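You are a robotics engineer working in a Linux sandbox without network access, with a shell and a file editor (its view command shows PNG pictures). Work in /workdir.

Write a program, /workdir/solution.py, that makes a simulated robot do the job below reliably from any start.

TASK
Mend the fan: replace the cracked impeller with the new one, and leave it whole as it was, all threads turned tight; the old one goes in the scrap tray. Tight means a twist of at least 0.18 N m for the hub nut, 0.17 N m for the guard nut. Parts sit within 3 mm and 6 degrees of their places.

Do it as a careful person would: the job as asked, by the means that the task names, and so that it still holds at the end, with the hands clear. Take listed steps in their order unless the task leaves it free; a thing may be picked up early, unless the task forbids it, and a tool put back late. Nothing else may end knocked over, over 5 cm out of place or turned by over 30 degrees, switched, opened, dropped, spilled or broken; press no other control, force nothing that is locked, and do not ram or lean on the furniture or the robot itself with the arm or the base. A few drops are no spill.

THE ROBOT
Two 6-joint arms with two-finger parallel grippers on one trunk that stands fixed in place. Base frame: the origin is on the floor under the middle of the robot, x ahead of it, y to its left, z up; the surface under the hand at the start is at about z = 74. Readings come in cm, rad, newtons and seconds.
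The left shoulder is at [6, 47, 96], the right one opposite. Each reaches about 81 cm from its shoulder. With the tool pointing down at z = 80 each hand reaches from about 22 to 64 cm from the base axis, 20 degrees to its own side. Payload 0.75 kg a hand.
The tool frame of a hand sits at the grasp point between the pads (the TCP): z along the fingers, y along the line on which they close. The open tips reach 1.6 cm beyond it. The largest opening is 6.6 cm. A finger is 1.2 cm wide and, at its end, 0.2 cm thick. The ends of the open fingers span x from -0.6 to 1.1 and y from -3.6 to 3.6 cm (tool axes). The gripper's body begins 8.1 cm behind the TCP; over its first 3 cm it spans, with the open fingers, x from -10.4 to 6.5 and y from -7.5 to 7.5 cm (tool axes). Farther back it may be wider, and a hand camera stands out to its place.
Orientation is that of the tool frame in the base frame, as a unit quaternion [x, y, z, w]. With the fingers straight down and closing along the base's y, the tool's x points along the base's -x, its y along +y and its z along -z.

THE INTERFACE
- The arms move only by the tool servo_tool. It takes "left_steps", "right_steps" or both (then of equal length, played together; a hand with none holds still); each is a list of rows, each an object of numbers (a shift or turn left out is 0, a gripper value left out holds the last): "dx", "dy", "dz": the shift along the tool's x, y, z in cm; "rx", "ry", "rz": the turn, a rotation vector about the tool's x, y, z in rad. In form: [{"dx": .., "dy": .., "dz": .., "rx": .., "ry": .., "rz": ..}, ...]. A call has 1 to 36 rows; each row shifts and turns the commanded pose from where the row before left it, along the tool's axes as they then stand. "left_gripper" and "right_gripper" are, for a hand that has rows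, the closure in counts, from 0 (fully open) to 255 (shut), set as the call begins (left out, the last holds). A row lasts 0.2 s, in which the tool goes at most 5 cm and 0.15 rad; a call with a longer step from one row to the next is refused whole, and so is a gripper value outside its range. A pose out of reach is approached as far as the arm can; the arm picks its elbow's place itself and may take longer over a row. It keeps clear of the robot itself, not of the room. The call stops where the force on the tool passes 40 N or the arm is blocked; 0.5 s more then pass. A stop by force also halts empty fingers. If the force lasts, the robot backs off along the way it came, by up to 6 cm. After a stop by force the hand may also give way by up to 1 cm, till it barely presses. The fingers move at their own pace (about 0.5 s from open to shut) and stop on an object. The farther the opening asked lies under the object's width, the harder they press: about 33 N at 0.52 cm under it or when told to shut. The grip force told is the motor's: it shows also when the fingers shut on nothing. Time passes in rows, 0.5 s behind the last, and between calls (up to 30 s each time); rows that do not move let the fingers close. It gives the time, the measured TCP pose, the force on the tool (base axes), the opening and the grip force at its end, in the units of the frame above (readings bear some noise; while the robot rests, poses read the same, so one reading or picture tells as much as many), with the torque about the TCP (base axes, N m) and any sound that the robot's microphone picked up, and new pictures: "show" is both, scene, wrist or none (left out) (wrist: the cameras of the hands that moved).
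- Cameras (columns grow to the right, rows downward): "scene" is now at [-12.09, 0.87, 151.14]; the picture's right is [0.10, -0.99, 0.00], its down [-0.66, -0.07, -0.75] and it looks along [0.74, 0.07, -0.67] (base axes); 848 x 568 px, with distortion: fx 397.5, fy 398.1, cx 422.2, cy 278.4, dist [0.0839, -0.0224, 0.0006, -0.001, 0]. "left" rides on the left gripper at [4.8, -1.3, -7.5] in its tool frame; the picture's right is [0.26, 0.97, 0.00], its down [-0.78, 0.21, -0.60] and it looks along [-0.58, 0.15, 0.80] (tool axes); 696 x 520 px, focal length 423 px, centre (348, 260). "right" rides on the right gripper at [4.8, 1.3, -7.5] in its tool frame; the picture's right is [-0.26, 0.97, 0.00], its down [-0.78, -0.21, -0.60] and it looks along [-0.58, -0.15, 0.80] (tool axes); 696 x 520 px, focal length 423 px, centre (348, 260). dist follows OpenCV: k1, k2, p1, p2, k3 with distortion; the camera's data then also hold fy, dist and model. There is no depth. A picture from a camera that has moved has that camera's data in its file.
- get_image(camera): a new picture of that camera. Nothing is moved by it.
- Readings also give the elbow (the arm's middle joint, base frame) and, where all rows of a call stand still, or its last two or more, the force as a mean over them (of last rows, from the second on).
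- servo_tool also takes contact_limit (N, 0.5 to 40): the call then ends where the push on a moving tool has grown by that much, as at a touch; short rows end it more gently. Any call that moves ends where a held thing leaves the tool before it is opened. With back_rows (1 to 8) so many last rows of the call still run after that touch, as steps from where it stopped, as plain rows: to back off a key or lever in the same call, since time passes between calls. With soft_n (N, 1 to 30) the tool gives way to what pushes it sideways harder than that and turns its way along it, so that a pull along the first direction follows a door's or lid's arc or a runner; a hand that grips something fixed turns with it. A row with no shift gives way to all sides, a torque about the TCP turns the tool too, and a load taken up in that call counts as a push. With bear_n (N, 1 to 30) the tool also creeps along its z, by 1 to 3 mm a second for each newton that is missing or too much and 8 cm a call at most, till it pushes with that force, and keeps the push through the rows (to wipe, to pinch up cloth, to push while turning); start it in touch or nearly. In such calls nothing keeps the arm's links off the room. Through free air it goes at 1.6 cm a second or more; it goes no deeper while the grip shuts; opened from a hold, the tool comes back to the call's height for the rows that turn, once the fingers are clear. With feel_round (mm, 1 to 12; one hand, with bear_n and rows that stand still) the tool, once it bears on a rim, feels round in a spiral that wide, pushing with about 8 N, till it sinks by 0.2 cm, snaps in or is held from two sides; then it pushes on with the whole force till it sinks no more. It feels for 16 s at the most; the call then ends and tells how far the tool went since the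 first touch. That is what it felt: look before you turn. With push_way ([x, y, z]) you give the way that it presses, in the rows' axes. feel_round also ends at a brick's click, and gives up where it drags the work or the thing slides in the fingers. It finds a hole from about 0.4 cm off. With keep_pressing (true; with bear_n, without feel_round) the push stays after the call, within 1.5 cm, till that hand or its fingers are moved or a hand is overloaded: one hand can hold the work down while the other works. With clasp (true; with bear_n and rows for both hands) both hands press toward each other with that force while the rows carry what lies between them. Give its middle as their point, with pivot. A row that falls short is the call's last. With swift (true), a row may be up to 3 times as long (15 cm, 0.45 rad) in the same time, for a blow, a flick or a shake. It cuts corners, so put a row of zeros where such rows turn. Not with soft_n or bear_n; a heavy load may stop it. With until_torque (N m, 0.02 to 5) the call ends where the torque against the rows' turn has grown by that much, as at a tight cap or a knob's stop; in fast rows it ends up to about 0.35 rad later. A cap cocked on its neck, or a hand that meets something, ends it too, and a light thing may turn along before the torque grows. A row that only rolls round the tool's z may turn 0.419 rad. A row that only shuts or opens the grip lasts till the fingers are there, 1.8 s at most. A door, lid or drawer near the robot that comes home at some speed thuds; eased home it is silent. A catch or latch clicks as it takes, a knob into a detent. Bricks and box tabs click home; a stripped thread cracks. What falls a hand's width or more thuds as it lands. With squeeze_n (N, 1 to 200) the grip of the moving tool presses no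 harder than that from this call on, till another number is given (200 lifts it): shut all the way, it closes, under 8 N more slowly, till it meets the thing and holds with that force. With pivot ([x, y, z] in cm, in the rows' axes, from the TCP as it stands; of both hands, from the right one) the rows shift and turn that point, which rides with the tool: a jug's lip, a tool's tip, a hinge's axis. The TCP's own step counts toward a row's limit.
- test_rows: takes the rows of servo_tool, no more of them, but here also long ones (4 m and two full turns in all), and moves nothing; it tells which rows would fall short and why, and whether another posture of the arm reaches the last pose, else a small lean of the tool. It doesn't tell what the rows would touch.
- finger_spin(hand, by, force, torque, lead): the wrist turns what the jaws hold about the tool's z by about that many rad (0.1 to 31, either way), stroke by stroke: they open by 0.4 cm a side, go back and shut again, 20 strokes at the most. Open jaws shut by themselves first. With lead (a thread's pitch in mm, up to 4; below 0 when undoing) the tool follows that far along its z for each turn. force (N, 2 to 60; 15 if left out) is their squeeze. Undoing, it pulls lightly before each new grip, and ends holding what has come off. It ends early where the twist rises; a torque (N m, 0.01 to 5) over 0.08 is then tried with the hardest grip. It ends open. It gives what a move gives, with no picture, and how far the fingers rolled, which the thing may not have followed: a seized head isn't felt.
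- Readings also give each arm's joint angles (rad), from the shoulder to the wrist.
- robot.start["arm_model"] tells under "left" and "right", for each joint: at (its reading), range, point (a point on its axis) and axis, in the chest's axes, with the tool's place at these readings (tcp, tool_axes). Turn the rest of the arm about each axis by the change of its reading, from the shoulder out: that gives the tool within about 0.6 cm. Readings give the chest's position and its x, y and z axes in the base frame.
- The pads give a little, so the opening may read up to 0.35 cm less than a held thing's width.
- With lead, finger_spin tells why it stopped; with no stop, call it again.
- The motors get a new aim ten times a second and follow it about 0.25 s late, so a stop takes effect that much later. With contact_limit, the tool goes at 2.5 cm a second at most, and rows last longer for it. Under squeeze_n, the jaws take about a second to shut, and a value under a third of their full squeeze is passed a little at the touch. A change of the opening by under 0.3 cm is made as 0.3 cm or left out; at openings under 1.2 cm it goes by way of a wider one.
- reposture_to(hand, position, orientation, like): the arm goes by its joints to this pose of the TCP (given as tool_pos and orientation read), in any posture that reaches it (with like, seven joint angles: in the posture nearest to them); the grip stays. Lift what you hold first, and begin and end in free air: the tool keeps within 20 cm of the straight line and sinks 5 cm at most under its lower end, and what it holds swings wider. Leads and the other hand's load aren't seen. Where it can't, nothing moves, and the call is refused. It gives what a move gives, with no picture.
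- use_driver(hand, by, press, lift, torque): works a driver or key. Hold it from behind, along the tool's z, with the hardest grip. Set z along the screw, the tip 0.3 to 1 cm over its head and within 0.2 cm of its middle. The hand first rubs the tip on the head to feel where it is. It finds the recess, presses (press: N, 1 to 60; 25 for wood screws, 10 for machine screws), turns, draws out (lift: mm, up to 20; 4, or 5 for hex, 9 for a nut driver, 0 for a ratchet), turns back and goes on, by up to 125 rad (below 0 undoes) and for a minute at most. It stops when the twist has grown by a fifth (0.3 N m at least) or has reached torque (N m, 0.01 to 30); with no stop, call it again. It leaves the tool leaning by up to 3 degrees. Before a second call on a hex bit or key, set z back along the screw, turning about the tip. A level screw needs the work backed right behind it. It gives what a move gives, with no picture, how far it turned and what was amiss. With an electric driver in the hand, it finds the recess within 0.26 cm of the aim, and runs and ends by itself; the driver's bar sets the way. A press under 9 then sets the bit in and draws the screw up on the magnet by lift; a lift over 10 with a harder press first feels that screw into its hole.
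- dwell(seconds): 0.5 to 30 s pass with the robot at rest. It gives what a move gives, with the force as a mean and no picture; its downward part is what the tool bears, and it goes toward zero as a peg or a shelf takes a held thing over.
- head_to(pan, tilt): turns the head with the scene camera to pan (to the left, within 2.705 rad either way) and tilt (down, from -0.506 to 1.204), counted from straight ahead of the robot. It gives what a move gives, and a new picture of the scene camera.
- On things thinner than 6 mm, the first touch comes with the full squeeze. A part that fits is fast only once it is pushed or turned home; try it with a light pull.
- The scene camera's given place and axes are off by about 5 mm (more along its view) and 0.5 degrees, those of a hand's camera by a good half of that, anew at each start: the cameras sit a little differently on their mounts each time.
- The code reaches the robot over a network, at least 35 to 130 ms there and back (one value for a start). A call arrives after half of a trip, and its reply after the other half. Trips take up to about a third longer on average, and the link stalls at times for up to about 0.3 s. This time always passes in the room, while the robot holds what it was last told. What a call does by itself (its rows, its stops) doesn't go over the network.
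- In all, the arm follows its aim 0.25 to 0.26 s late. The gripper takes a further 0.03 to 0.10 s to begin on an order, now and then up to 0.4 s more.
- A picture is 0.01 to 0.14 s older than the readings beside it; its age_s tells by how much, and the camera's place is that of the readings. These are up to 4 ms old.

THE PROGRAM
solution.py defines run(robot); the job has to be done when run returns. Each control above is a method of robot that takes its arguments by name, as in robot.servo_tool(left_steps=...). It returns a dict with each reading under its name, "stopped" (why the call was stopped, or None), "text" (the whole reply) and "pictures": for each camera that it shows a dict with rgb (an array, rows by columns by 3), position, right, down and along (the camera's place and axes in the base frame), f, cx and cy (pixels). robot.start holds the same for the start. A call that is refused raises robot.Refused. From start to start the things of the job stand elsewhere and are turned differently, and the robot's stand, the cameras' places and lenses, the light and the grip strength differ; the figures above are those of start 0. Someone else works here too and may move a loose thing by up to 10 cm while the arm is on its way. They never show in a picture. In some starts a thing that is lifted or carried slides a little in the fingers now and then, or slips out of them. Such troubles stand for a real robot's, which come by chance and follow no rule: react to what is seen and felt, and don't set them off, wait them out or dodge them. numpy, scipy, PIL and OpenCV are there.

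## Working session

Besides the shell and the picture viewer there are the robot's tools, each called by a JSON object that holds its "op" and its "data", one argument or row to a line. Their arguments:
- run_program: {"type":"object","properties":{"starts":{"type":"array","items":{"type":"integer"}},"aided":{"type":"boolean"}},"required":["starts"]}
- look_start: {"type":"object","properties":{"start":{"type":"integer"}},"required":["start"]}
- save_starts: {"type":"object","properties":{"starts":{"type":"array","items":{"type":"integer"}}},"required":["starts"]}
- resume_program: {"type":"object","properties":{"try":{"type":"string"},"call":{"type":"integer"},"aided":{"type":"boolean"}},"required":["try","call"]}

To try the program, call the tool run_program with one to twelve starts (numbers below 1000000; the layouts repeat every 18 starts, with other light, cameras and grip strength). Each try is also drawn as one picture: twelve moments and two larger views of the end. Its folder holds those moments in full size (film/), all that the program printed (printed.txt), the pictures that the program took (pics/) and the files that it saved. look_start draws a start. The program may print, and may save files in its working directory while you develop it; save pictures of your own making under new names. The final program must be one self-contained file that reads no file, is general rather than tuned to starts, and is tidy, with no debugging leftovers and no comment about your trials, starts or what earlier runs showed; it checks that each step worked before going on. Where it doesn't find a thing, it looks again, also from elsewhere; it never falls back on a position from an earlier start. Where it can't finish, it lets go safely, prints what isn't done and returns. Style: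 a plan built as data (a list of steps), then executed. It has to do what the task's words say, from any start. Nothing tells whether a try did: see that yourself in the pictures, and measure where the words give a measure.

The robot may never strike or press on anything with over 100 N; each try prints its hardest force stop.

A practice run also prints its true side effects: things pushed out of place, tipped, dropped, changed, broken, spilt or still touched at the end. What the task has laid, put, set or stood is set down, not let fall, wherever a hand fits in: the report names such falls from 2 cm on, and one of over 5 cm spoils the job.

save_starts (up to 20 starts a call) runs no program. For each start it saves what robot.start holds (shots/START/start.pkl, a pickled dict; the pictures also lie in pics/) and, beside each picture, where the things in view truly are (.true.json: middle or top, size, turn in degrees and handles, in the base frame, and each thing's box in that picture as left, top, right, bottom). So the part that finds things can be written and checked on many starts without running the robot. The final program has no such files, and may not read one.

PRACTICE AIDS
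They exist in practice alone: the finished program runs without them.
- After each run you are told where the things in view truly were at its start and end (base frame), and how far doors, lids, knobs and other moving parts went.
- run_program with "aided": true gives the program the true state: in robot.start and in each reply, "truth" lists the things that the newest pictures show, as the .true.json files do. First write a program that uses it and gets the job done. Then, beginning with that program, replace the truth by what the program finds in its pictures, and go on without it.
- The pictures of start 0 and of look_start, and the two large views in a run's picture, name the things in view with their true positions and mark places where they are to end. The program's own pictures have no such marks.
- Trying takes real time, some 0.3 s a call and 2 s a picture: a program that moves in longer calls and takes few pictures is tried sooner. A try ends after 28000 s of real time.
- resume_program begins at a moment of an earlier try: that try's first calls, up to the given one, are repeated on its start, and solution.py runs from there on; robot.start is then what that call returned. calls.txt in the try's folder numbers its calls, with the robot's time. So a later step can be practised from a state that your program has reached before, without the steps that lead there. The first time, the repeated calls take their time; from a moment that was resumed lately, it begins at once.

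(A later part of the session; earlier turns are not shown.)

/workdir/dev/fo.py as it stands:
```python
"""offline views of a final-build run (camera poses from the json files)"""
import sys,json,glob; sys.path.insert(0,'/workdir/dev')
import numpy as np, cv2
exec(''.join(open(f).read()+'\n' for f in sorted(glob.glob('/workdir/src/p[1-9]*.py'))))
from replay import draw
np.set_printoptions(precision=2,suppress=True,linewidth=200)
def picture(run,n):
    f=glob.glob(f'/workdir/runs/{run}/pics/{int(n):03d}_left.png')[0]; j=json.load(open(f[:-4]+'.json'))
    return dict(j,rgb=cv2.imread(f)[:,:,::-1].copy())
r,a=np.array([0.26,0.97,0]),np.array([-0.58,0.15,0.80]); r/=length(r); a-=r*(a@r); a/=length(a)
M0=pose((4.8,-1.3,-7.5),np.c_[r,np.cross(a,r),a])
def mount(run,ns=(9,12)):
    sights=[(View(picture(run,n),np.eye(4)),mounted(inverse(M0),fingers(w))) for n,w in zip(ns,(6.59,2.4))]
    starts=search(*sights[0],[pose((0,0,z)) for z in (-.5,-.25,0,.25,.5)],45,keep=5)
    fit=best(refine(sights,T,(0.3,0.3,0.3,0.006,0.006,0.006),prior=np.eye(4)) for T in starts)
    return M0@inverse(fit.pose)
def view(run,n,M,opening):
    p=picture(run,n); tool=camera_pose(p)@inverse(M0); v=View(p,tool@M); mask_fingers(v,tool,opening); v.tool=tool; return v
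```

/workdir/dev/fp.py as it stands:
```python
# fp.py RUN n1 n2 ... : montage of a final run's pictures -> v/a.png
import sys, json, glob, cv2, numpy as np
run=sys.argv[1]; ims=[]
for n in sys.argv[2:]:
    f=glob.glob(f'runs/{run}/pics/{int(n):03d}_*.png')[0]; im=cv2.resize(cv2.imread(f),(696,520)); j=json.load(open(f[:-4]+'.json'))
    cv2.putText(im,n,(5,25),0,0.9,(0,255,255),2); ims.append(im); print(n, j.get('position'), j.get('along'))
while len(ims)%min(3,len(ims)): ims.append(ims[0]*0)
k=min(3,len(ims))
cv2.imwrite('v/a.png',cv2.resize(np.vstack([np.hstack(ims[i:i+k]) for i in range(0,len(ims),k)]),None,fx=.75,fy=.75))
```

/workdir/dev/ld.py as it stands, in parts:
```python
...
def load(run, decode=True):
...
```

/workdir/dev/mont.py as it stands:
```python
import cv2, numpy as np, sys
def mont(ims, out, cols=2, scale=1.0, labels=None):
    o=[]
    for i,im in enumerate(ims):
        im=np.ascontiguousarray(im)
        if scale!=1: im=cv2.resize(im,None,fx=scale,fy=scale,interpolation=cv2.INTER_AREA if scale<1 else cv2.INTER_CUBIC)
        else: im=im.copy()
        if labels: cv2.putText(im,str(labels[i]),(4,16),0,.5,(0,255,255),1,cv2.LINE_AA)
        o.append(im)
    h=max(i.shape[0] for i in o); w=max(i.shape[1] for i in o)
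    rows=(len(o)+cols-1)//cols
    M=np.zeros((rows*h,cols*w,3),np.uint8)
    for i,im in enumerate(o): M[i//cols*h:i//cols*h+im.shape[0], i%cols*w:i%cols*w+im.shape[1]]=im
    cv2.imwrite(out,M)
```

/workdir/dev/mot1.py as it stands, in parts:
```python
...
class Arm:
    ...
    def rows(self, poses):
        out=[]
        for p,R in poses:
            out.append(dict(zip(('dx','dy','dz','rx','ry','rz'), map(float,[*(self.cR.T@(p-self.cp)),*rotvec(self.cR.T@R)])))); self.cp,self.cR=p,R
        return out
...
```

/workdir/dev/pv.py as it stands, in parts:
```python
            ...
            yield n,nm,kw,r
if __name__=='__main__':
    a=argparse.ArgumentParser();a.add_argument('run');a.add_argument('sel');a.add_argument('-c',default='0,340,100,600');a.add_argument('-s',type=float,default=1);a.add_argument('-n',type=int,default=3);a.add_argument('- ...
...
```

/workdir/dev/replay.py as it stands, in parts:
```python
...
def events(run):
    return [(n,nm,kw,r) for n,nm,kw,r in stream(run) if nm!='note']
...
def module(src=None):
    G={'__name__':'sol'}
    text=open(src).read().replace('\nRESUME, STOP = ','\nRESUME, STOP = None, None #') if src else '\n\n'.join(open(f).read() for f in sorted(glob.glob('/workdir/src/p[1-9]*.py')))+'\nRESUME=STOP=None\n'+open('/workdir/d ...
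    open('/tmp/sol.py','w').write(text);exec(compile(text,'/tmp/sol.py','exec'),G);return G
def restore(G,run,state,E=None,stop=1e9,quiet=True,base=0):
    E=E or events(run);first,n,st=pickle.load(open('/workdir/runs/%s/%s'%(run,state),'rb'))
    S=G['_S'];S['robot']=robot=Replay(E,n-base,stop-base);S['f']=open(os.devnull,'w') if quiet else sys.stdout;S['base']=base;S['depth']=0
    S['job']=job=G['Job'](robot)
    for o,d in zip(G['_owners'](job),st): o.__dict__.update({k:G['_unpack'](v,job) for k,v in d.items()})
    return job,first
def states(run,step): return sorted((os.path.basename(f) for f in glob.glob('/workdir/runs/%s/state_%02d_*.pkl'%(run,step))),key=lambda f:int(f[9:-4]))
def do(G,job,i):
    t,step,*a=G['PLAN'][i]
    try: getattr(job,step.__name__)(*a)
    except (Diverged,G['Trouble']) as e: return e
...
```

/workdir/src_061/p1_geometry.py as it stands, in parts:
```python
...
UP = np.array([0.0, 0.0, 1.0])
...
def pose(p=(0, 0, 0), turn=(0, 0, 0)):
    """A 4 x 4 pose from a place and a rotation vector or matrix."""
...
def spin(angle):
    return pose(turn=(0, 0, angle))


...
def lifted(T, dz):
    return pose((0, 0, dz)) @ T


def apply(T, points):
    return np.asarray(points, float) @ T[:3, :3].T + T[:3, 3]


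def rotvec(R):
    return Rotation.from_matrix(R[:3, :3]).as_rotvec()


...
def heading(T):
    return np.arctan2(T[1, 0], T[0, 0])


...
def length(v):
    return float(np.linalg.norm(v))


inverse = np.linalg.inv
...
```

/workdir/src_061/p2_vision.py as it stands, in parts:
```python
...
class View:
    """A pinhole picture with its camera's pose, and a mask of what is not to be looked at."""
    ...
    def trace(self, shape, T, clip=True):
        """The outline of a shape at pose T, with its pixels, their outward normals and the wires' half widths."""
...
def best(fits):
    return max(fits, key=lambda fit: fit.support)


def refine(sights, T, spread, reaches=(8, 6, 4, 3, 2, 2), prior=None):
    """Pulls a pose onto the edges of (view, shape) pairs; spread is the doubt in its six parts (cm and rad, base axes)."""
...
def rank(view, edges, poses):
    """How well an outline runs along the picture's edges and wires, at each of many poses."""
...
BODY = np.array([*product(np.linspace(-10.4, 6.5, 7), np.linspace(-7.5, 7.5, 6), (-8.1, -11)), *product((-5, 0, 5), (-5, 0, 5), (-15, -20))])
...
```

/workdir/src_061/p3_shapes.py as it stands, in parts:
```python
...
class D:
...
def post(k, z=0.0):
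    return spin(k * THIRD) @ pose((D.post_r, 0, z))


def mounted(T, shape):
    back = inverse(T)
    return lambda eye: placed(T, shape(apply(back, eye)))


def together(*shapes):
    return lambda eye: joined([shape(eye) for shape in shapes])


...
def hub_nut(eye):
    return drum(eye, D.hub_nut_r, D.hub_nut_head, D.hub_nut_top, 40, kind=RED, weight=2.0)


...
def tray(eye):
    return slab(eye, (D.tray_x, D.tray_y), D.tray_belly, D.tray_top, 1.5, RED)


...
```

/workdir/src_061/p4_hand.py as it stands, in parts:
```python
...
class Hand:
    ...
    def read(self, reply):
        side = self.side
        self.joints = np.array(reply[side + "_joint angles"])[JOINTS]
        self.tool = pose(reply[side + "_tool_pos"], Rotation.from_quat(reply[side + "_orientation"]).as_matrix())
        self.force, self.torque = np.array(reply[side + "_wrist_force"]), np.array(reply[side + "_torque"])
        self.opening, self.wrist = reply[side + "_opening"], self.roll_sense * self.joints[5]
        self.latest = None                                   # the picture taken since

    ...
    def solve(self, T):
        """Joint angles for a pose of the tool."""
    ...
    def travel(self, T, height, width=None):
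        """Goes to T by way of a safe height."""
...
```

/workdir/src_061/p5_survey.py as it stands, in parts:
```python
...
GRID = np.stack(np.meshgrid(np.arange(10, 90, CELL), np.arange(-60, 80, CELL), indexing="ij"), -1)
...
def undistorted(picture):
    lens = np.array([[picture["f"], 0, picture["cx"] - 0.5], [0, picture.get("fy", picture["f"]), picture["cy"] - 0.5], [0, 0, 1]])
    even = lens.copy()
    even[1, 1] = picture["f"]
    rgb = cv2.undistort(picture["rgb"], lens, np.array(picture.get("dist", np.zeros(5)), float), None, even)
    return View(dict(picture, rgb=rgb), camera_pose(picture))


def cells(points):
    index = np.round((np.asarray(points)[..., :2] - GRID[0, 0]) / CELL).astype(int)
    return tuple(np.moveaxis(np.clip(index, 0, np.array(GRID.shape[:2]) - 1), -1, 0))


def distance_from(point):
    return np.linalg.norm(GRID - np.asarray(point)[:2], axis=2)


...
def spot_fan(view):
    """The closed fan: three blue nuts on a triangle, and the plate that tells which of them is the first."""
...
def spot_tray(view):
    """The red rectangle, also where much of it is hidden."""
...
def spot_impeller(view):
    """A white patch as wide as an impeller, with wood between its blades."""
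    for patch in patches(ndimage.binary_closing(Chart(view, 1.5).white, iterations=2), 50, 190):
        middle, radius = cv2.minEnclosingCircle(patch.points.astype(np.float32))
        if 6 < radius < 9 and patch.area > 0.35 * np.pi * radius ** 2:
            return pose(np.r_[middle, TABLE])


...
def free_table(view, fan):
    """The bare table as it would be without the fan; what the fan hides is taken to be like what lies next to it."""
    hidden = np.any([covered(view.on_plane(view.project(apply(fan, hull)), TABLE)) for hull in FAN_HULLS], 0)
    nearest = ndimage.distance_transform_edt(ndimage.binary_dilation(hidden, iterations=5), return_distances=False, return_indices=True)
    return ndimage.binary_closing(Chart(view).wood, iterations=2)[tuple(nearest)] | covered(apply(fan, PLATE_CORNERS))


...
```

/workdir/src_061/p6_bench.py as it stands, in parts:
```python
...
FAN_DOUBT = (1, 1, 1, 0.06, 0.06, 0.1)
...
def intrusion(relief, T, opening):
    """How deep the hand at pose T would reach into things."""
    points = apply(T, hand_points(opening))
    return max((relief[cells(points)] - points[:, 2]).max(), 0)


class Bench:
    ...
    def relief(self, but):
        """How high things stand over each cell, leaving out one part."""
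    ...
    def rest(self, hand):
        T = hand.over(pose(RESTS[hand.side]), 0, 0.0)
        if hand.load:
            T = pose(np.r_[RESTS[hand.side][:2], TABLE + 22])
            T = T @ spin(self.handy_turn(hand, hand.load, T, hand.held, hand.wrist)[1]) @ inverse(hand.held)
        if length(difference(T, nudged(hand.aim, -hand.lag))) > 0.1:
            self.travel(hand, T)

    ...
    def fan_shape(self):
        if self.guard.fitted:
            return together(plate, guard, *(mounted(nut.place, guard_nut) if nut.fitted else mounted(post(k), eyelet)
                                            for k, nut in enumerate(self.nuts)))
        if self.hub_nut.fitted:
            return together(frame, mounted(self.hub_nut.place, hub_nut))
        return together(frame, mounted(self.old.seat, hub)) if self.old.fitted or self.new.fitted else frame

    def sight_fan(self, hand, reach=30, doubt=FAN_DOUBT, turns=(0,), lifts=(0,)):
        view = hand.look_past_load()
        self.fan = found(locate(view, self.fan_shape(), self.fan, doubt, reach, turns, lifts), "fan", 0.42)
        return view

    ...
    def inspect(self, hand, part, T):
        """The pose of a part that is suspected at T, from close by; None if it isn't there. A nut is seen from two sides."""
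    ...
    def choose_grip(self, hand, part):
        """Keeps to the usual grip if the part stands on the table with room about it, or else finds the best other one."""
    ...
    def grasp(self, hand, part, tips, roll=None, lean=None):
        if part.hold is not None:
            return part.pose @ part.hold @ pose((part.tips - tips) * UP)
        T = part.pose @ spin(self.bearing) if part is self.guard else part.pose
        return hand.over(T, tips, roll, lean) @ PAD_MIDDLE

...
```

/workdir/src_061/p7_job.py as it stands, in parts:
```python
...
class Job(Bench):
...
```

View /workdir/v/a.png

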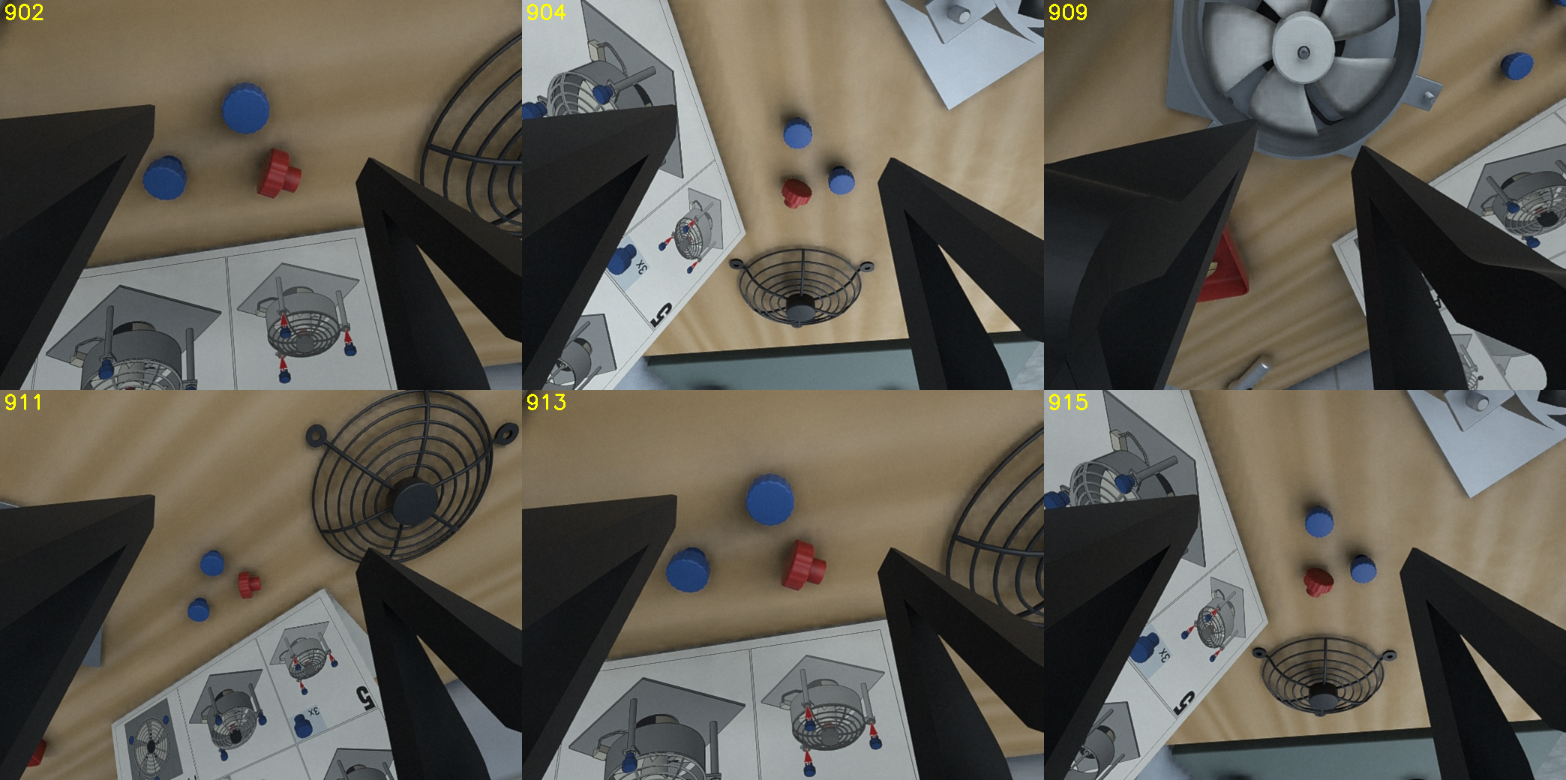

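```bash
cd /workdir && ls runs/061_start45/film; python3 - <<'E'
import cv2,glob,numpy as np
f=sorted(glob.glob('runs/061_start45/film/*'))
print([cv2.imread(x).shape for x in f][-3:])
E
cat dev/ft.py | head -20
```

```text
00_0s.png
01_48s.png
02_82s.png
03_139s.png
04_224s.png
05_333s.png
06_465s.png
07_636s.png
08_776s.png
09_957s.png
10_1124s.png
11_1326s.png
[(400, 640, 3), (400, 640, 3), (400, 640, 3)]
import sys,re; sys.path.insert(0,'/workdir/dev')
from replay import *
G=module()
for run in sorted(os.listdir('/workdir/runs')):
    if not run.startswith('059_') or not states(run,13): continue
    job,_=restore(G,run,states(run,13)[0])
    try:
        job.rest(job.left); job.old.pose=job.fan@job.old.seat; job.find_tray()
    except BaseException as e: print(run,repr(e)); continue
    L=open('/workdir/runs/%s/log.txt'%run).read(); L=L[L.index('find_tray'):]; old=re.search(r'= (\[.*?\]@\S+?)\[',L[L.index('travel R'):].split('\n',1)[1])[1]
    lying=re.findall(r'lower R.*p \[(.*?)\]',L)[:1]
    print(run[4:],G['_S']['fit'],G['_short'](job.tray),'tilt %.1f'%np.degrees(np.arccos(job.tray[2,2])),'old',old,lying)
```

View /workdir/runs/061_start45/film.png

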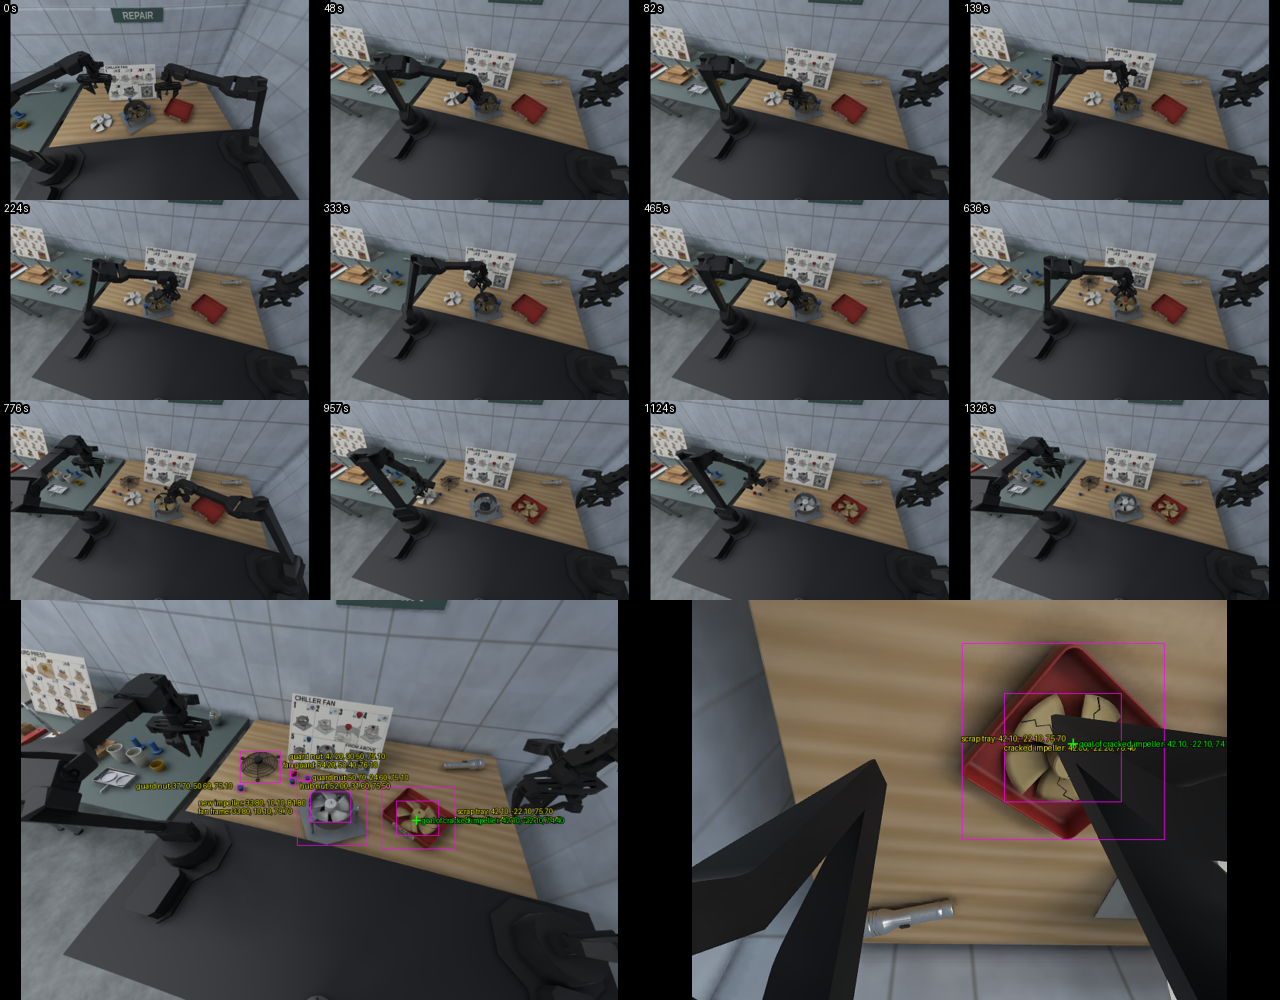

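```bash
cd /workdir && ls runs/061_start118/pics | grep png | sort -n | tail -52 | tr '\n' ' ' | sed 's/_left.png//g'; python3 - <<'E'
import cv2,numpy as np
im=cv2.imread('/workdir/runs/061_start118/film.png'); cv2.imwrite('/workdir/v/b.png',cv2.resize(im[600:,:640],None,fx=1.6,fy=1.6))
E
cat dev/mock.py | head -60
```

```text
698 700 703 706 709 712 715 720 722 724 726 740 770 773 776 778 781 783 788 790 793 803 807 809 812 815 820 825 827 829 831 833 836 838 841 843 845 847 851 853 855 858 860 862 865 867 870 872 876 878 880 883 """runs the plan on a kinematic dummy with vision stubbed: finds Python errors and reach problems"""
import sys,time; sys.path.insert(0,'/workdir/dev')
from replay import *
from scipy.spatial.transform import Rotation as Ro
def go(start,verbose=False,hook=None):
    G=module();pose,inverse,Fit=G['pose'],G['inverse'],G['Fit']
    st=pickle.load(open('/workdir/shots/%d/start.pkl'%start,'rb'))
    class Mock:
        class Refused(Exception): pass
        n=0;truth=None;start=st;t=0.0
        def __init__(s):
            s.state=dict(st);s.h={k:G['Hand'](s,k) for k in('left','right')};s.gape={};s.worst=0
        def note(s,*a):pass
        def servo_tool(s,**kw):
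            s.n+=1;side='left' if 'left_steps' in kw else 'right';h=s.h[side];T=h.tool
            for r in kw[side+'_steps']:
                v=np.array([r[k] for k in('dx','dy','dz','rx','ry','rz')]);assert np.linalg.norm(v[:3])<=5 and (np.linalg.norm(v[3:])<=0.15 or (np.linalg.norm(v[3:5])<1e-6 and abs(v[5])<=.419)),v
                T=T@pose(v[:3],v[3:]);s.t+=.2
                try:q=h.solve(T)
                except Exception: G['log']('UNREACHABLE',T[:3,3]);print('unreachable',T[:3,3]);q=h.joints
                if abs(q[4])<0.2 or np.abs(q-h.joints).max()>0.8: print('  jump/singular',side,T[:3,3].round(),q.round(2));G['log']('JUMP')
                h.joints=q
            h.tool=T;S=s.state;s.t+=.6
            S[side+'_joint angles']=list(np.insert(h.joints,2,0));S[side+'_tool_pos']=T[:3,3];S[side+'_orientation']=Ro.from_matrix(T[:3,:3]).as_quat()
            S[side+'_wrist_force']=[0,0,0];S[side+'_torque']=[0,0,0]
            if side+'_gripper' in kw:
                w=6.6*(1-kw[side+'_gripper']/255)
                if w>0:s.gape[side]=w
                else:
                    f=sys._getframe(1)
                    while not any(k in f.f_locals for k in('nut','part')) and f.f_code.co_name not in('grip_knob','rock_guard'):f=f.f_back
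                    p=f.f_locals.get('nut') or f.f_locals.get('part');w=p.width if p else 3.78
                S[side+'_opening']=w
            return dict(S,stopped=None,time_s=s.t,text='')
        def get_image(s,camera): s.n+=1;return st
        def head_to(s,**k): s.n+=1;return st
    S=G['_S'];S['robot']=robot=Mock();S['f']=sys.stdout if verbose else open('/tmp/mock%d.log'%start,'w')
    S['job']=job=G['Job'](robot);H=G['Hand'];J=G['Job']
    real=G['refine'];scene=G['undistorted'](st['pictures']['scene']);fan=G['spot_fan'](scene);tr=G['spot_tray'](scene)
    G['refine']=lambda s,T,*a,**k:Fit(T,.9,200);G['locate']=lambda v,s,T,*a,**k:Fit(T,.9,200);G['knurl']=lambda *a:0.0
    G['spot_fan']=lambda v:fan if job.fan is None else job.fan;G['spot_tray']=lambda v:tr
    H.calibrate=lambda s:None
    class Ch(G['Chart']):
        def __init__(s,v,h=0.0):
            super().__init__(v,h)
            if v.camera[2,3]<140:s.wood=s.seen
    G['Chart']=Ch
    def lower(s,depth,step,force,down=-G['UP']):
        name=sys._getframe(1).f_code.co_name;z=(s.tool@s.held)[2,3]
        goal={'set_down':job.fan[2,3],'scrap_impeller':job.tray[2,3]+.4,'push_home':(job.fan@s.load.seat)[2,3],'feel_for':z-depth}.get(name,z-.45)
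        s.shift((0,0,goal-z));return True
    def pull(s,height,step,force,up=G['UP']):
        if sys._getframe(1).f_code.co_name=='start_thread':return True
        s.shift(height*up);return False
    H.lower,H.pull=lower,pull;stroke=J.stroke
    def stroke2(s,nut,by,shut=True):
        stroke(s,nut,by,shut);return 0.055+(by<0)*max(0,8-np.degrees(nut.slack))*.011
    J.stroke=stroke2
    for h in (job.left,job.right):pass
    t=time.process_time();plan=G['PLAN']
```

View /workdir/v/b.png

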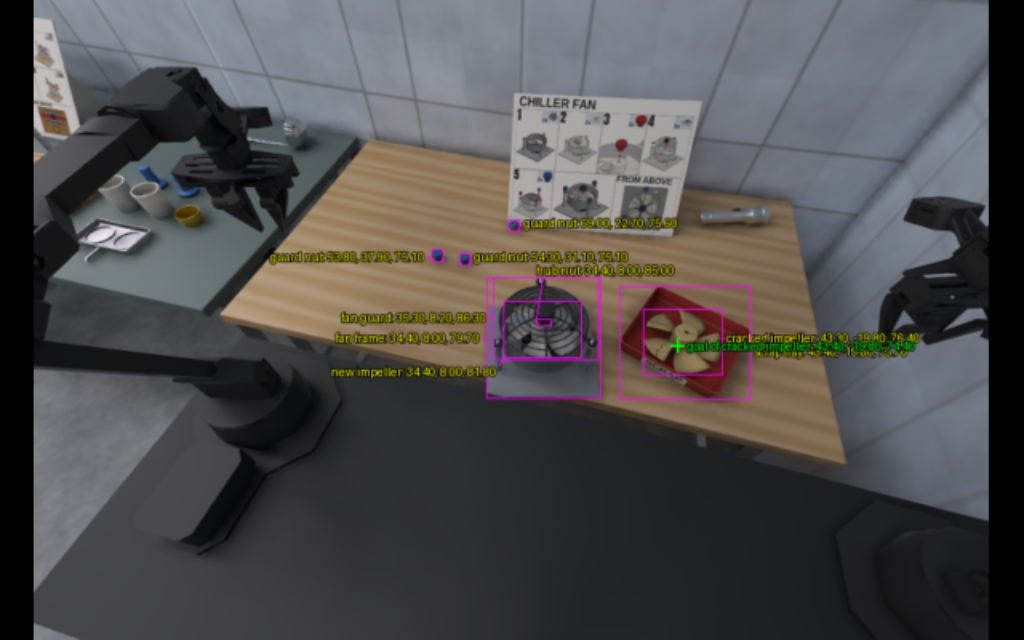

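```bash
cd /workdir && python3 dev/fp.py 061_start118 853 855 858 860 872 876; python3 - <<'E'
import json
for s in (0,1,9,10,17):
    t=json.load(open(f'/workdir/shots/{s}/pics/000_scene.true.json'))
    t=t if isinstance(t,list) else t.get('things',t)
    print(s,[{k:v for k,v in x.items() if k not in('box','handles')} for x in t if 'leaf' in x['name'] or 'torch' in x['name']])
print([x['name'] for x in t])
E
```

```text
853 [54.29, 34.04, 104.66] [0.4737, -0.3657, -0.8011]
855 [56.75, 32.74, 96.89] [0.4759, -0.3705, -0.7976]
858 [30.97, 11.64, 107.94] [0.4611, -0.3566, -0.8126]
860 [54.47, 34.22, 104.76] [0.4697, -0.3701, -0.8015]
872 [56.6, 17.95, 78.22] [0.9419, 0.3331, -0.0434]
876 [31.18, 11.87, 107.91] [0.4668, -0.3455, -0.814]
0 []
1 [{'name': 'leaflet', 'centre': [73.5, 12.2, 87.3], 'size': [42.0, 19.3, 26.5], 'yaw': -105.0, 'tilt': 0, 'foot_top_z': [74.0, 100.5]}]
9 [{'name': 'leaflet', 'centre': [68.0, 16.1, 87.3], 'size': [42.0, 19.3, 26.5], 'yaw': -91.0, 'tilt': 0, 'foot_top_z': [74.0, 100.5]}]
10 []
17 []
['fan frame', 'new impeller', 'fan guard', 'guard nut', 'guard nut', 'guard nut', 'cracked impeller', 'fan scrap', 'scrap tray']
```

View /workdir/v/a.png

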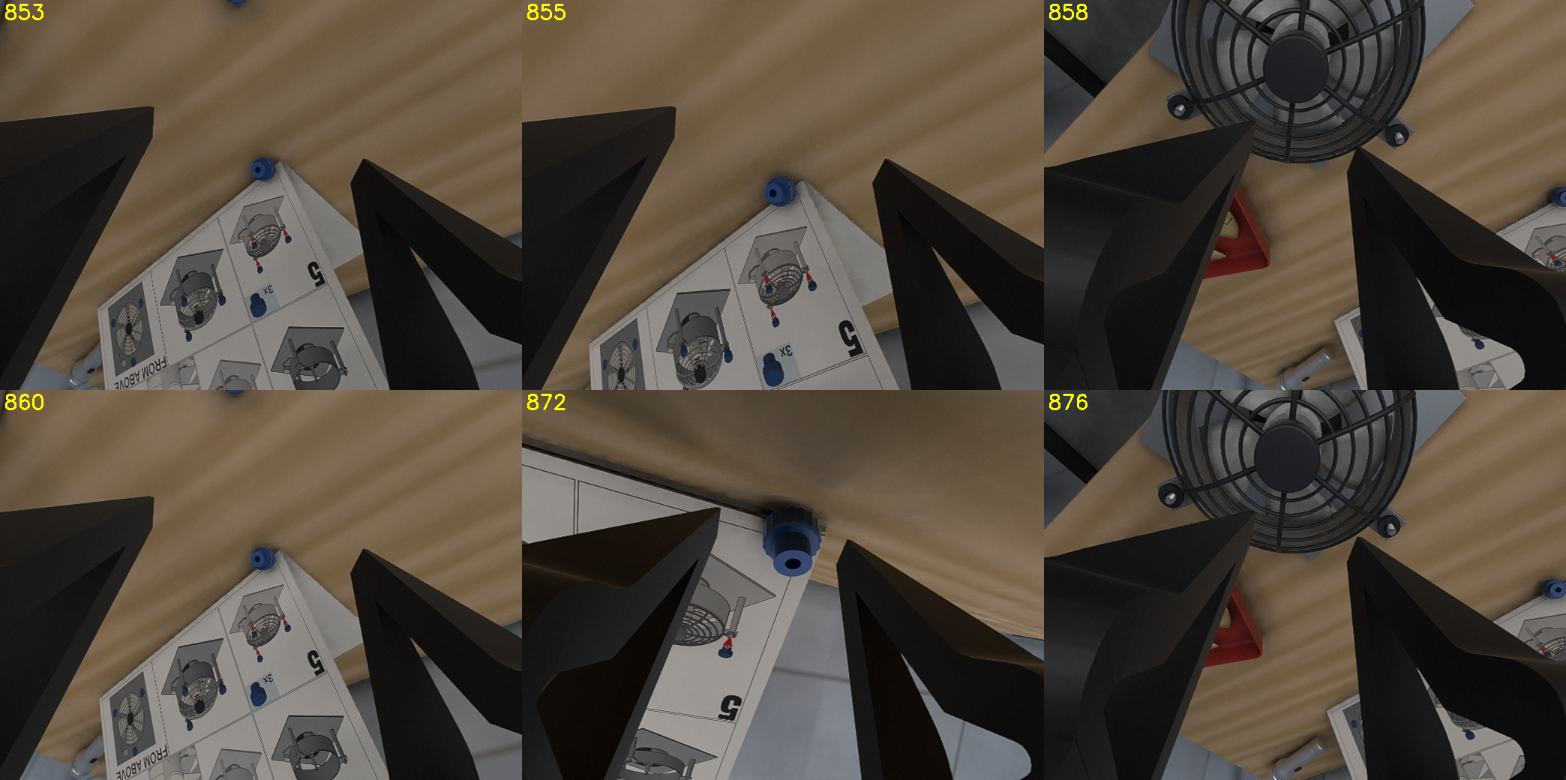

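```bash
cd /workdir && cat > dev/st.py <<'E'
"""an offline Job for a layout, with things placed by hand"""
exec(open('/workdir/dev/fo.py').read())
import pickle
class R0:
    def __init__(s,n): s.start=pickle.load(open('/workdir/shots/%d/start.pkl'%(n%18),'rb'))
def bench(n,run=None):
    job=Job(R0(n)); p=job.robot.start['pictures']['scene']
    if run:
        f=sorted(glob.glob(f'/workdir/runs/{run}/pics/*_scene.png'))[2]; p=dict(json.load(open(f[:-4]+'.json')),rgb=cv2.imread(f)[:,:,::-1].copy())
    v=undistorted(p); job.fan=spot_fan(v); job.tray=spot_tray(v); job.new.pose=spot_impeller(v); job.free=free_table(v,job.fan)
    job.tall=(ndimage.binary_opening(~job.free,iterations=3)&(GRID[...,0]>50)&(distance_from(job.new.pose[:3,3])>12)&(distance_from(job.tray[:3,3])>17))
    job.view=v
    return job
def lay(part,x,y,T=np.eye(4),floor=74):
    T=pose((x,y,0))@T@pose(-1.3*UP*part.is_nut); part.pose=lifted(T,floor-min(apply(T,h)[:,2].min() for h in part.hulls)); part.fitted=False
E
cat > /tmp/t2.py <<'E'
exec(open('/workdir/dev/st.py').read())
run='061_start45'; M=mount(run); job=bench(45,run); h=job.left; h.mount=M
job.fan=pose((33.8,10.1,74))@spin(heading(job.fan)); job.new.fitted=True; job.old.fitted=False; job.old.pose=lifted(job.tray,.4)
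lay(job.guard,54.2,50.4); lay(job.nuts[0],50.7,24.6); lay(job.nuts[1],47.2,30.5); lay(job.nuts[2],37.7,50.6); lay(job.hub_nut,52,31.6)
vs=[view(run,n,M,6.6) for n in (913,915)]
job.look_round=lambda *a:iter(vs)
T=job.inspect(h,job.hub_nut,pose((52,31.6,74))); print(T[:3,3],T[:3,2]); job.hub_nut.pose=T
h.tool=h.aim=vs[1].tool; h.joints=h.solve(h.tool)
job.choose_grip(h,job.hub_nut); nut=job.hub_nut
G=job.grasp(h,nut,nut.top+5); print('grip',(nut.pose@nut.hold)[:3].T, 'joints',h.solve(nut.pose@nut.hold))
def play(poses,w=None):
    rel=job.relief(nut)
    for i,P in enumerate(poses):
        h.joints=h.solve(P)
        if i>len(poses)-14: print(i+1,P[:3,3],P[:3,2],h.joints,'intr %.1f'%intrusion(rel,P,4.8),'body xmax %.1f zmin %.1f'%(apply(P,BODY)[:,0].max(),apply(P,BODY)[:,2].min()))
h.play=play; job.travel(h,G)
print('tall front',[(y,GRID[:,0,0][job.tall[:,cells((0,y))[1]]][:1]) for y in range(0,44,4)])
print(h.points,h.rest[:3,3])
E
python3 /tmp/t2.py
```

```text
Traceback (most recent call last):
  File "/tmp/t2.py", line 2, in <module>
    run='061_start45'; M=mount(run); job=bench(45,run); h=job.left; h.mount=M
                         ~~~~~^^^^^
  File "<string>", line 13, in mount
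  File "<string>", line 8, in picture
IndexError: list index out of range
```

```bash
cd /workdir && sed -i 's/^def mount(run,ns=(9,12)):/def mount(run):\n    ns=sorted(int(f.split("\/")[-1].split("_")[0]) for f in glob.glob(f"\/workdir\/runs\/{run}\/pics\/*_left.png"))[1:3]/' dev/fo.py && python3 /tmp/t2.py
```

```text
[52.05 32.12 74.02] [-0.52 -0.85 -0.01]
grip [[ 0.47  0.75  0.46]
 [ 0.85 -0.52 -0.  ]
 [ 0.24  0.39 -0.89]
 [50.96 30.34 75.11]] joints [ 0.55  0.77  1.55 -0.62  0.92 -1.17]
18 [49.64 24.38 93.67] [ 0.16  0.28 -0.95] [ 0.61  0.52  1.28 -0.34  1.39 -0.44] intr 0.0 body xmax 59.6 zmin 97.4
19 [49.63 24.83 93.65] [ 0.17  0.3  -0.94] [ 0.61  0.51  1.29 -0.36  1.38 -0.56] intr 0.0 body xmax 58.7 zmin 97.0
20 [49.61 25.28 93.62] [ 0.18  0.31 -0.93] [ 0.61  0.5   1.31 -0.38  1.37 -0.68] intr 0.2 body xmax 57.6 zmin 96.6
21 [49.6  25.73 93.6 ] [ 0.19  0.32 -0.93] [ 0.61  0.49  1.33 -0.4   1.36 -0.8 ] intr 0.1 body xmax 56.5 zmin 96.3
22 [49.58 26.18 93.58] [ 0.2   0.34 -0.92] [ 0.61  0.49  1.35 -0.42  1.36 -0.91] intr 0.8 body xmax 55.4 zmin 96.0
23 [49.56 26.62 93.56] [ 0.21  0.35 -0.91] [ 0.61  0.48  1.37 -0.44  1.35 -1.03] intr 1.0 body xmax 56.0 zmin 95.8
24 [49.55 27.07 93.54] [ 0.22  0.37 -0.9 ] [ 0.61  0.47  1.39 -0.46  1.34 -1.15] intr 1.7 body xmax 56.4 zmin 95.8
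25 [49.53 27.52 93.52] [ 0.23  0.38 -0.9 ] [ 0.61  0.46  1.4  -0.48  1.33 -1.26] intr 1.2 body xmax 56.8 zmin 95.8
26 [49.52 27.97 93.5 ] [ 0.24  0.39 -0.89] [ 0.61  0.46  1.42 -0.5   1.33 -1.38] intr 0.0 body xmax 57.0 zmin 95.9
27 [49.52 27.97 90.24] [ 0.24  0.39 -0.89] [ 0.61  0.5   1.47 -0.51  1.25 -1.33] intr 0.0 body xmax 57.0 zmin 92.6
28 [49.52 27.97 86.97] [ 0.24  0.39 -0.89] [ 0.61  0.54  1.51 -0.52  1.17 -1.29] intr 0.0 body xmax 57.0 zmin 89.3
29 [49.52 27.97 83.71] [ 0.24  0.39 -0.89] [ 0.61  0.6   1.54 -0.54  1.1  -1.24] intr 0.0 body xmax 57.0 zmin 86.1
30 [49.52 27.97 80.44] [ 0.24  0.39 -0.89] [ 0.61  0.66  1.55 -0.56  1.04 -1.2 ] intr 1.2 body xmax 57.0 zmin 82.8
tall front [(0, array([59.])), (4, array([59.])), (8, array([56.5])), (12, array([52.75])), (16, array([53.25])), (20, array([59.75])), (24, array([59.25])), (28, array([59.5])), (32, array([59.25])), (36, array([59.5])), (40, array([67.5]))]
[[  5.98  47.    91.2 ]
 [  5.98  47.    96.01]
 [ 15.19  42.14 124.77]
 [ 32.83  32.85 123.17]
 [ 41.65  28.2  122.37]
 [ 41.45  28.31 111.9 ]] [ 41.28  28.41 102.4 ]
```

```bash
cd /workdir && nproc && cp -r src src_062pre && cat dev/pv.py | head -20; cat > /tmp/collect.py <<'E'
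import sys,re,pickle,glob,os; sys.path.insert(0,'/workdir/dev')
from replay import *
from multiprocessing import Pool
def one(run):
    G=module(); out=[]; E=events(run); loc=G['locate']
    def locate(view,shape,guess,spread,reach=30,turns=(0,),lifts=(0,)):
        fit=loc(view,shape,guess,spread,reach,turns,lifts); f=sys._getframe(1)
        if f.f_code.co_name=='sight_fan' and reach>=45:
            j=f.f_locals['self']; out.append(dict(run=run,rgb=view.rgb,f=view.f,camera=view.camera,masked=view.masked,guess=guess,fit=tuple(fit),reach=reach,turns=turns,lifts=lifts,
              fitted=[p.fitted for p in j.parts],slacks=[(p.angle,p.snug) for p in j.parts]))
        return fit
    G['locate']=locate
    for step in (2,3,4,6,8,9,10,11,12,13,15,16,18,19,20,21):
        st=states(run,step)
        if not st: continue
        n=int(st[0][9:-4]); job,_=restore(G,run,st[0],E,stop=n+(12 if step not in(15,18,19,20) else 30))
        try: do(G,job,step)
        except Exception as e: print(run,step,repr(e))
    return out
if __name__=='__main__':
    runs=[r for r in sorted(os.listdir('/workdir/runs')) if r.startswith('059_') and os.path.exists('/workdir/runs/%s/rec.pkl'%r)]
    res=[x for r in runs for x in one(r)]
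    pickle.dump(res,open('/tmp/sf.pkl','wb')); print(len(res),np.histogram([x['fit'][1] for x in res],np.arange(.3,1.01,.05))[0])
E
time python3 /tmp/collect.py 2>&1 | tail -5
```

```text
2
"""python3 dev/pv.py RUNDIR n1,n2,.. [-c crop] : pictures by call number (or lo-hi)"""
import sys,argparse; sys.path.insert(0,'/workdir/dev')
import pickle,cv2,numpy as np
from mont import *
def stream(run):
    n=0;last=None
    with open('/workdir/runs/'+run+'/rec.pkl','rb') as f:
        while True:
            try: nm,kw,r=pickle.load(f)
            except Exception: return
            if nm not in('note','start'): n+=1
            yield n,nm,kw,r
if __name__=='__main__':
    a=argparse.ArgumentParser();a.add_argument('run');a.add_argument('sel');a.add_argument('-c',default='0,340,100,600');a.add_argument('-s',type=float,default=1);a.add_argument('-n',type=int,default=3);a.add_argument('-g',type=float,default=0.75);a.add_argument('-b',type=int,default=0)
    a=a.parse_args();want=set()
    for x in a.sel.split(','):
        lo,_,hi=x.partition('-');want|=set(range(int(lo),int(hi or lo)+1))
    y0,y1,x0,x1=map(int,a.c.split(','));ims=[];labs=[]
    for n,nm,kw,r in stream(a.run):
        if n+a.b in want:
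178 [ 1  0  0  2  4 12 16 24 48 30 14  8  7 12]
real	2m28.565s
user	2m28.854s
sys	0m3.277s
```

```bash
cd /workdir && cat > /tmp/t3.py <<'E'
exec(open('/workdir/dev/st.py').read())
import time
job=Job(R0(0)); D_=pickle.load(open('/tmp/sf.pkl','rb'))
def scatter(view, edges, poses, span, jitter, n=12000):
    chance = np.random.default_rng(0)
    x = chance.uniform(-1, 1, (n, len(span))) * span
    for spread in (1, 0.6, 0.3):
        good = x[np.argsort(-rank(view, edges, poses(x)))[:20]]
        x = np.r_[good, good.repeat(100, 0) + spread * chance.normal(size=(2000, len(span))) * jitter]
    return poses(good[:5])
def A(v,s,g,d): return locate(v,s,g,FAN_DOUBT,d['reach'],d['turns'],d['lifts'])
def B(v,s,g,d):
    top=pose(12*UP); lev=pose((g@top)[:3,3])@spin(heading(g))@inverse(top)
    return locate(v,s,lev,FAN_DOUBT,75,(-.1,-.05,0,.05,.1),(-1.4,-.7,0,.7,1.4))
def C(v,s,g,d):
    eye=v.camera[:3,3]
    def poses(x):
        T=np.tile(np.eye(4),(len(x),1,1)); T[:,:3,:3]=Rotation.from_rotvec(x[:,:3]).as_matrix(); T[:,:3,3]=eye+x[:,3:]-T[:,:3,:3]@eye
        return T@g
    return best(refine([(v,s)],T,FAN_DOUBT) for T in scatter(v,s(apply(inverse(g),eye)),poses,(.15,.15,.15,.7,.7,1.5),(.012,.012,.02,.1,.1,.3),6000))
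rng=np.random.default_rng(1); rows=[]; tm=np.zeros(3)
for d in D_[::2]:
    if d['fit'][1]<.5: continue
    for p,f,(a,s) in zip(job.parts,d['fitted'],d['slacks']): p.fitted,p.angle,p.snug=f,a,s
    v=View(dict(rgb=d['rgb'],f=d['f'],cx=348,cy=260),d['camera']); v.masked=d['masked']; s=job.fan_shape(); T0=d['fit'][0]
    e=pose(v.camera[:3,3]); w=rng.normal(size=3); w*=rng.uniform(.06,.15)/length(w)
    g=e@pose(rng.normal(size=3)*.4,w)@inverse(e)@T0; pts=apply(inverse(T0),v.trace(s,T0)[0].points); row=[d['fit'][1]]
    for k,F in enumerate((A,B,C)):
        t=time.time(); f=F(v,s,g,d); tm[k]+=time.time()-t; row+=[f.support,np.linalg.norm(apply(f.pose,pts)-apply(T0,pts),axis=1).mean()]
    rows.append(row)
R=np.array(rows); print(len(R),tm/len(R),'bad',(R[:,2::2]>.4).sum(0)); print(R[(R[:,2::2]>.4).any(1)])
run='061_start71'; M=mount(run); shape=together(plate,guard,*(mounted(post(k,D.nut_seat+0.05),guard_nut) for k in range(3)))
g=pose((37.21,13.32,73.72),(.01,-.07,0))@spin(np.radians(-39.8))
for n in (2134,2159):
  for F in (A,B,C):
    f=F(view(run,n,M,3.2),shape,g,dict(reach=45,turns=(-.05,0,.05),lifts=(0,))); print(n,F.__name__,'%.2f'%f.support,f.pose[:3,3],rotvec(f.pose@spin(-heading(f.pose))),'%.1f'%np.degrees(heading(f.pose)))
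E
time python3 /tmp/t3.py
```

```text
89 [0.29 1.3  0.88] bad [32 13  3]
[[0.59 0.27 0.41 0.59 0.   0.59 0.  ]
 [0.79 0.14 1.49 0.47 0.16 0.79 0.  ]
 [0.95 0.75 0.65 0.95 0.   0.95 0.  ]
 [0.72 0.7  0.05 0.25 1.7  0.71 0.01]
 [0.71 0.28 0.89 0.73 0.   0.71 0.  ]
 [0.72 0.38 0.57 0.72 0.   0.72 0.  ]
 [0.76 0.31 4.52 0.76 0.   0.76 0.  ]
 [0.75 0.57 1.16 0.74 0.   0.74 0.  ]
 [0.63 0.26 0.8  0.63 0.   0.63 0.  ]
 [0.7  0.52 0.41 0.53 0.29 0.7  0.  ]
 [0.94 0.42 0.73 0.64 0.69 1.   0.76]
 [0.69 0.7  0.77 0.72 0.77 0.76 0.41]
 [0.9  0.92 0.   0.41 0.93 0.9  0.  ]
 [0.68 0.38 0.67 0.69 0.   0.68 0.  ]
 [0.78 0.42 0.29 0.25 1.32 0.78 0.  ]
 [0.84 0.82 0.89 0.81 0.93 0.83 0.  ]
 [0.68 0.28 0.8  0.68 0.   0.68 0.  ]
 [1.   0.53 0.62 0.68 0.31 0.99 0.48]
 [0.73 0.23 1.4  0.72 0.   0.73 0.  ]
 [0.89 0.27 1.21 0.38 1.3  0.89 0.  ]
 [0.8  0.22 2.02 0.21 1.33 0.8  0.  ]
 [0.66 0.25 0.84 0.66 0.   0.66 0.  ]
 [0.97 0.42 0.53 0.62 0.32 0.97 0.  ]
 [0.74 0.28 1.13 0.74 0.   0.74 0.  ]
 [0.69 0.17 0.48 0.69 0.   0.69 0.  ]
 [0.64 0.43 0.45 0.64 0.   0.64 0.  ]
 [0.56 0.27 1.83 0.56 0.   0.56 0.  ]
 [0.62 0.16 1.91 0.63 0.02 0.62 0.  ]
 [0.82 0.46 0.64 0.29 1.98 0.82 0.  ]
 [0.72 0.31 0.58 0.72 0.   0.71 0.01]
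 [0.8  0.17 1.95 0.79 0.   0.79 0.  ]
 [0.86 0.73 0.48 0.87 0.07 0.85 0.06]
 [0.62 0.42 0.16 0.31 0.42 0.61 0.01]
 [0.99 0.53 0.63 0.69 0.57 0.99 0.33]
 [0.83 0.44 0.46 0.83 0.   0.83 0.  ]
 [0.73 0.41 0.49 0.3  0.9  0.73 0.  ]
 [0.83 0.82 0.   0.26 1.15 0.82 0.  ]]
2134 A 0.39 [36.39 11.25 73.27] [-0.03  0.01 -0.  ] -43.4
2134 B 0.47 [36.94 11.9  74.02] [ 0.   -0.04  0.  ] -41.9
2134 C 0.59 [37.39 11.76 74.42] [-0.03 -0.08  0.  ] -40.6
2159 A 0.35 [37.05 11.48 73.62] [-0.   -0.02  0.  ] -41.3
2159 B 0.45 [37.19 11.97 74.07] [ 0.02 -0.04  0.  ] -39.8
2159 C 0.69 [37.78 11.47 74.43] [-0.03 -0.09  0.  ] -39.6
real	3m46.112s
user	3m41.288s
sys	0m4.803s
```

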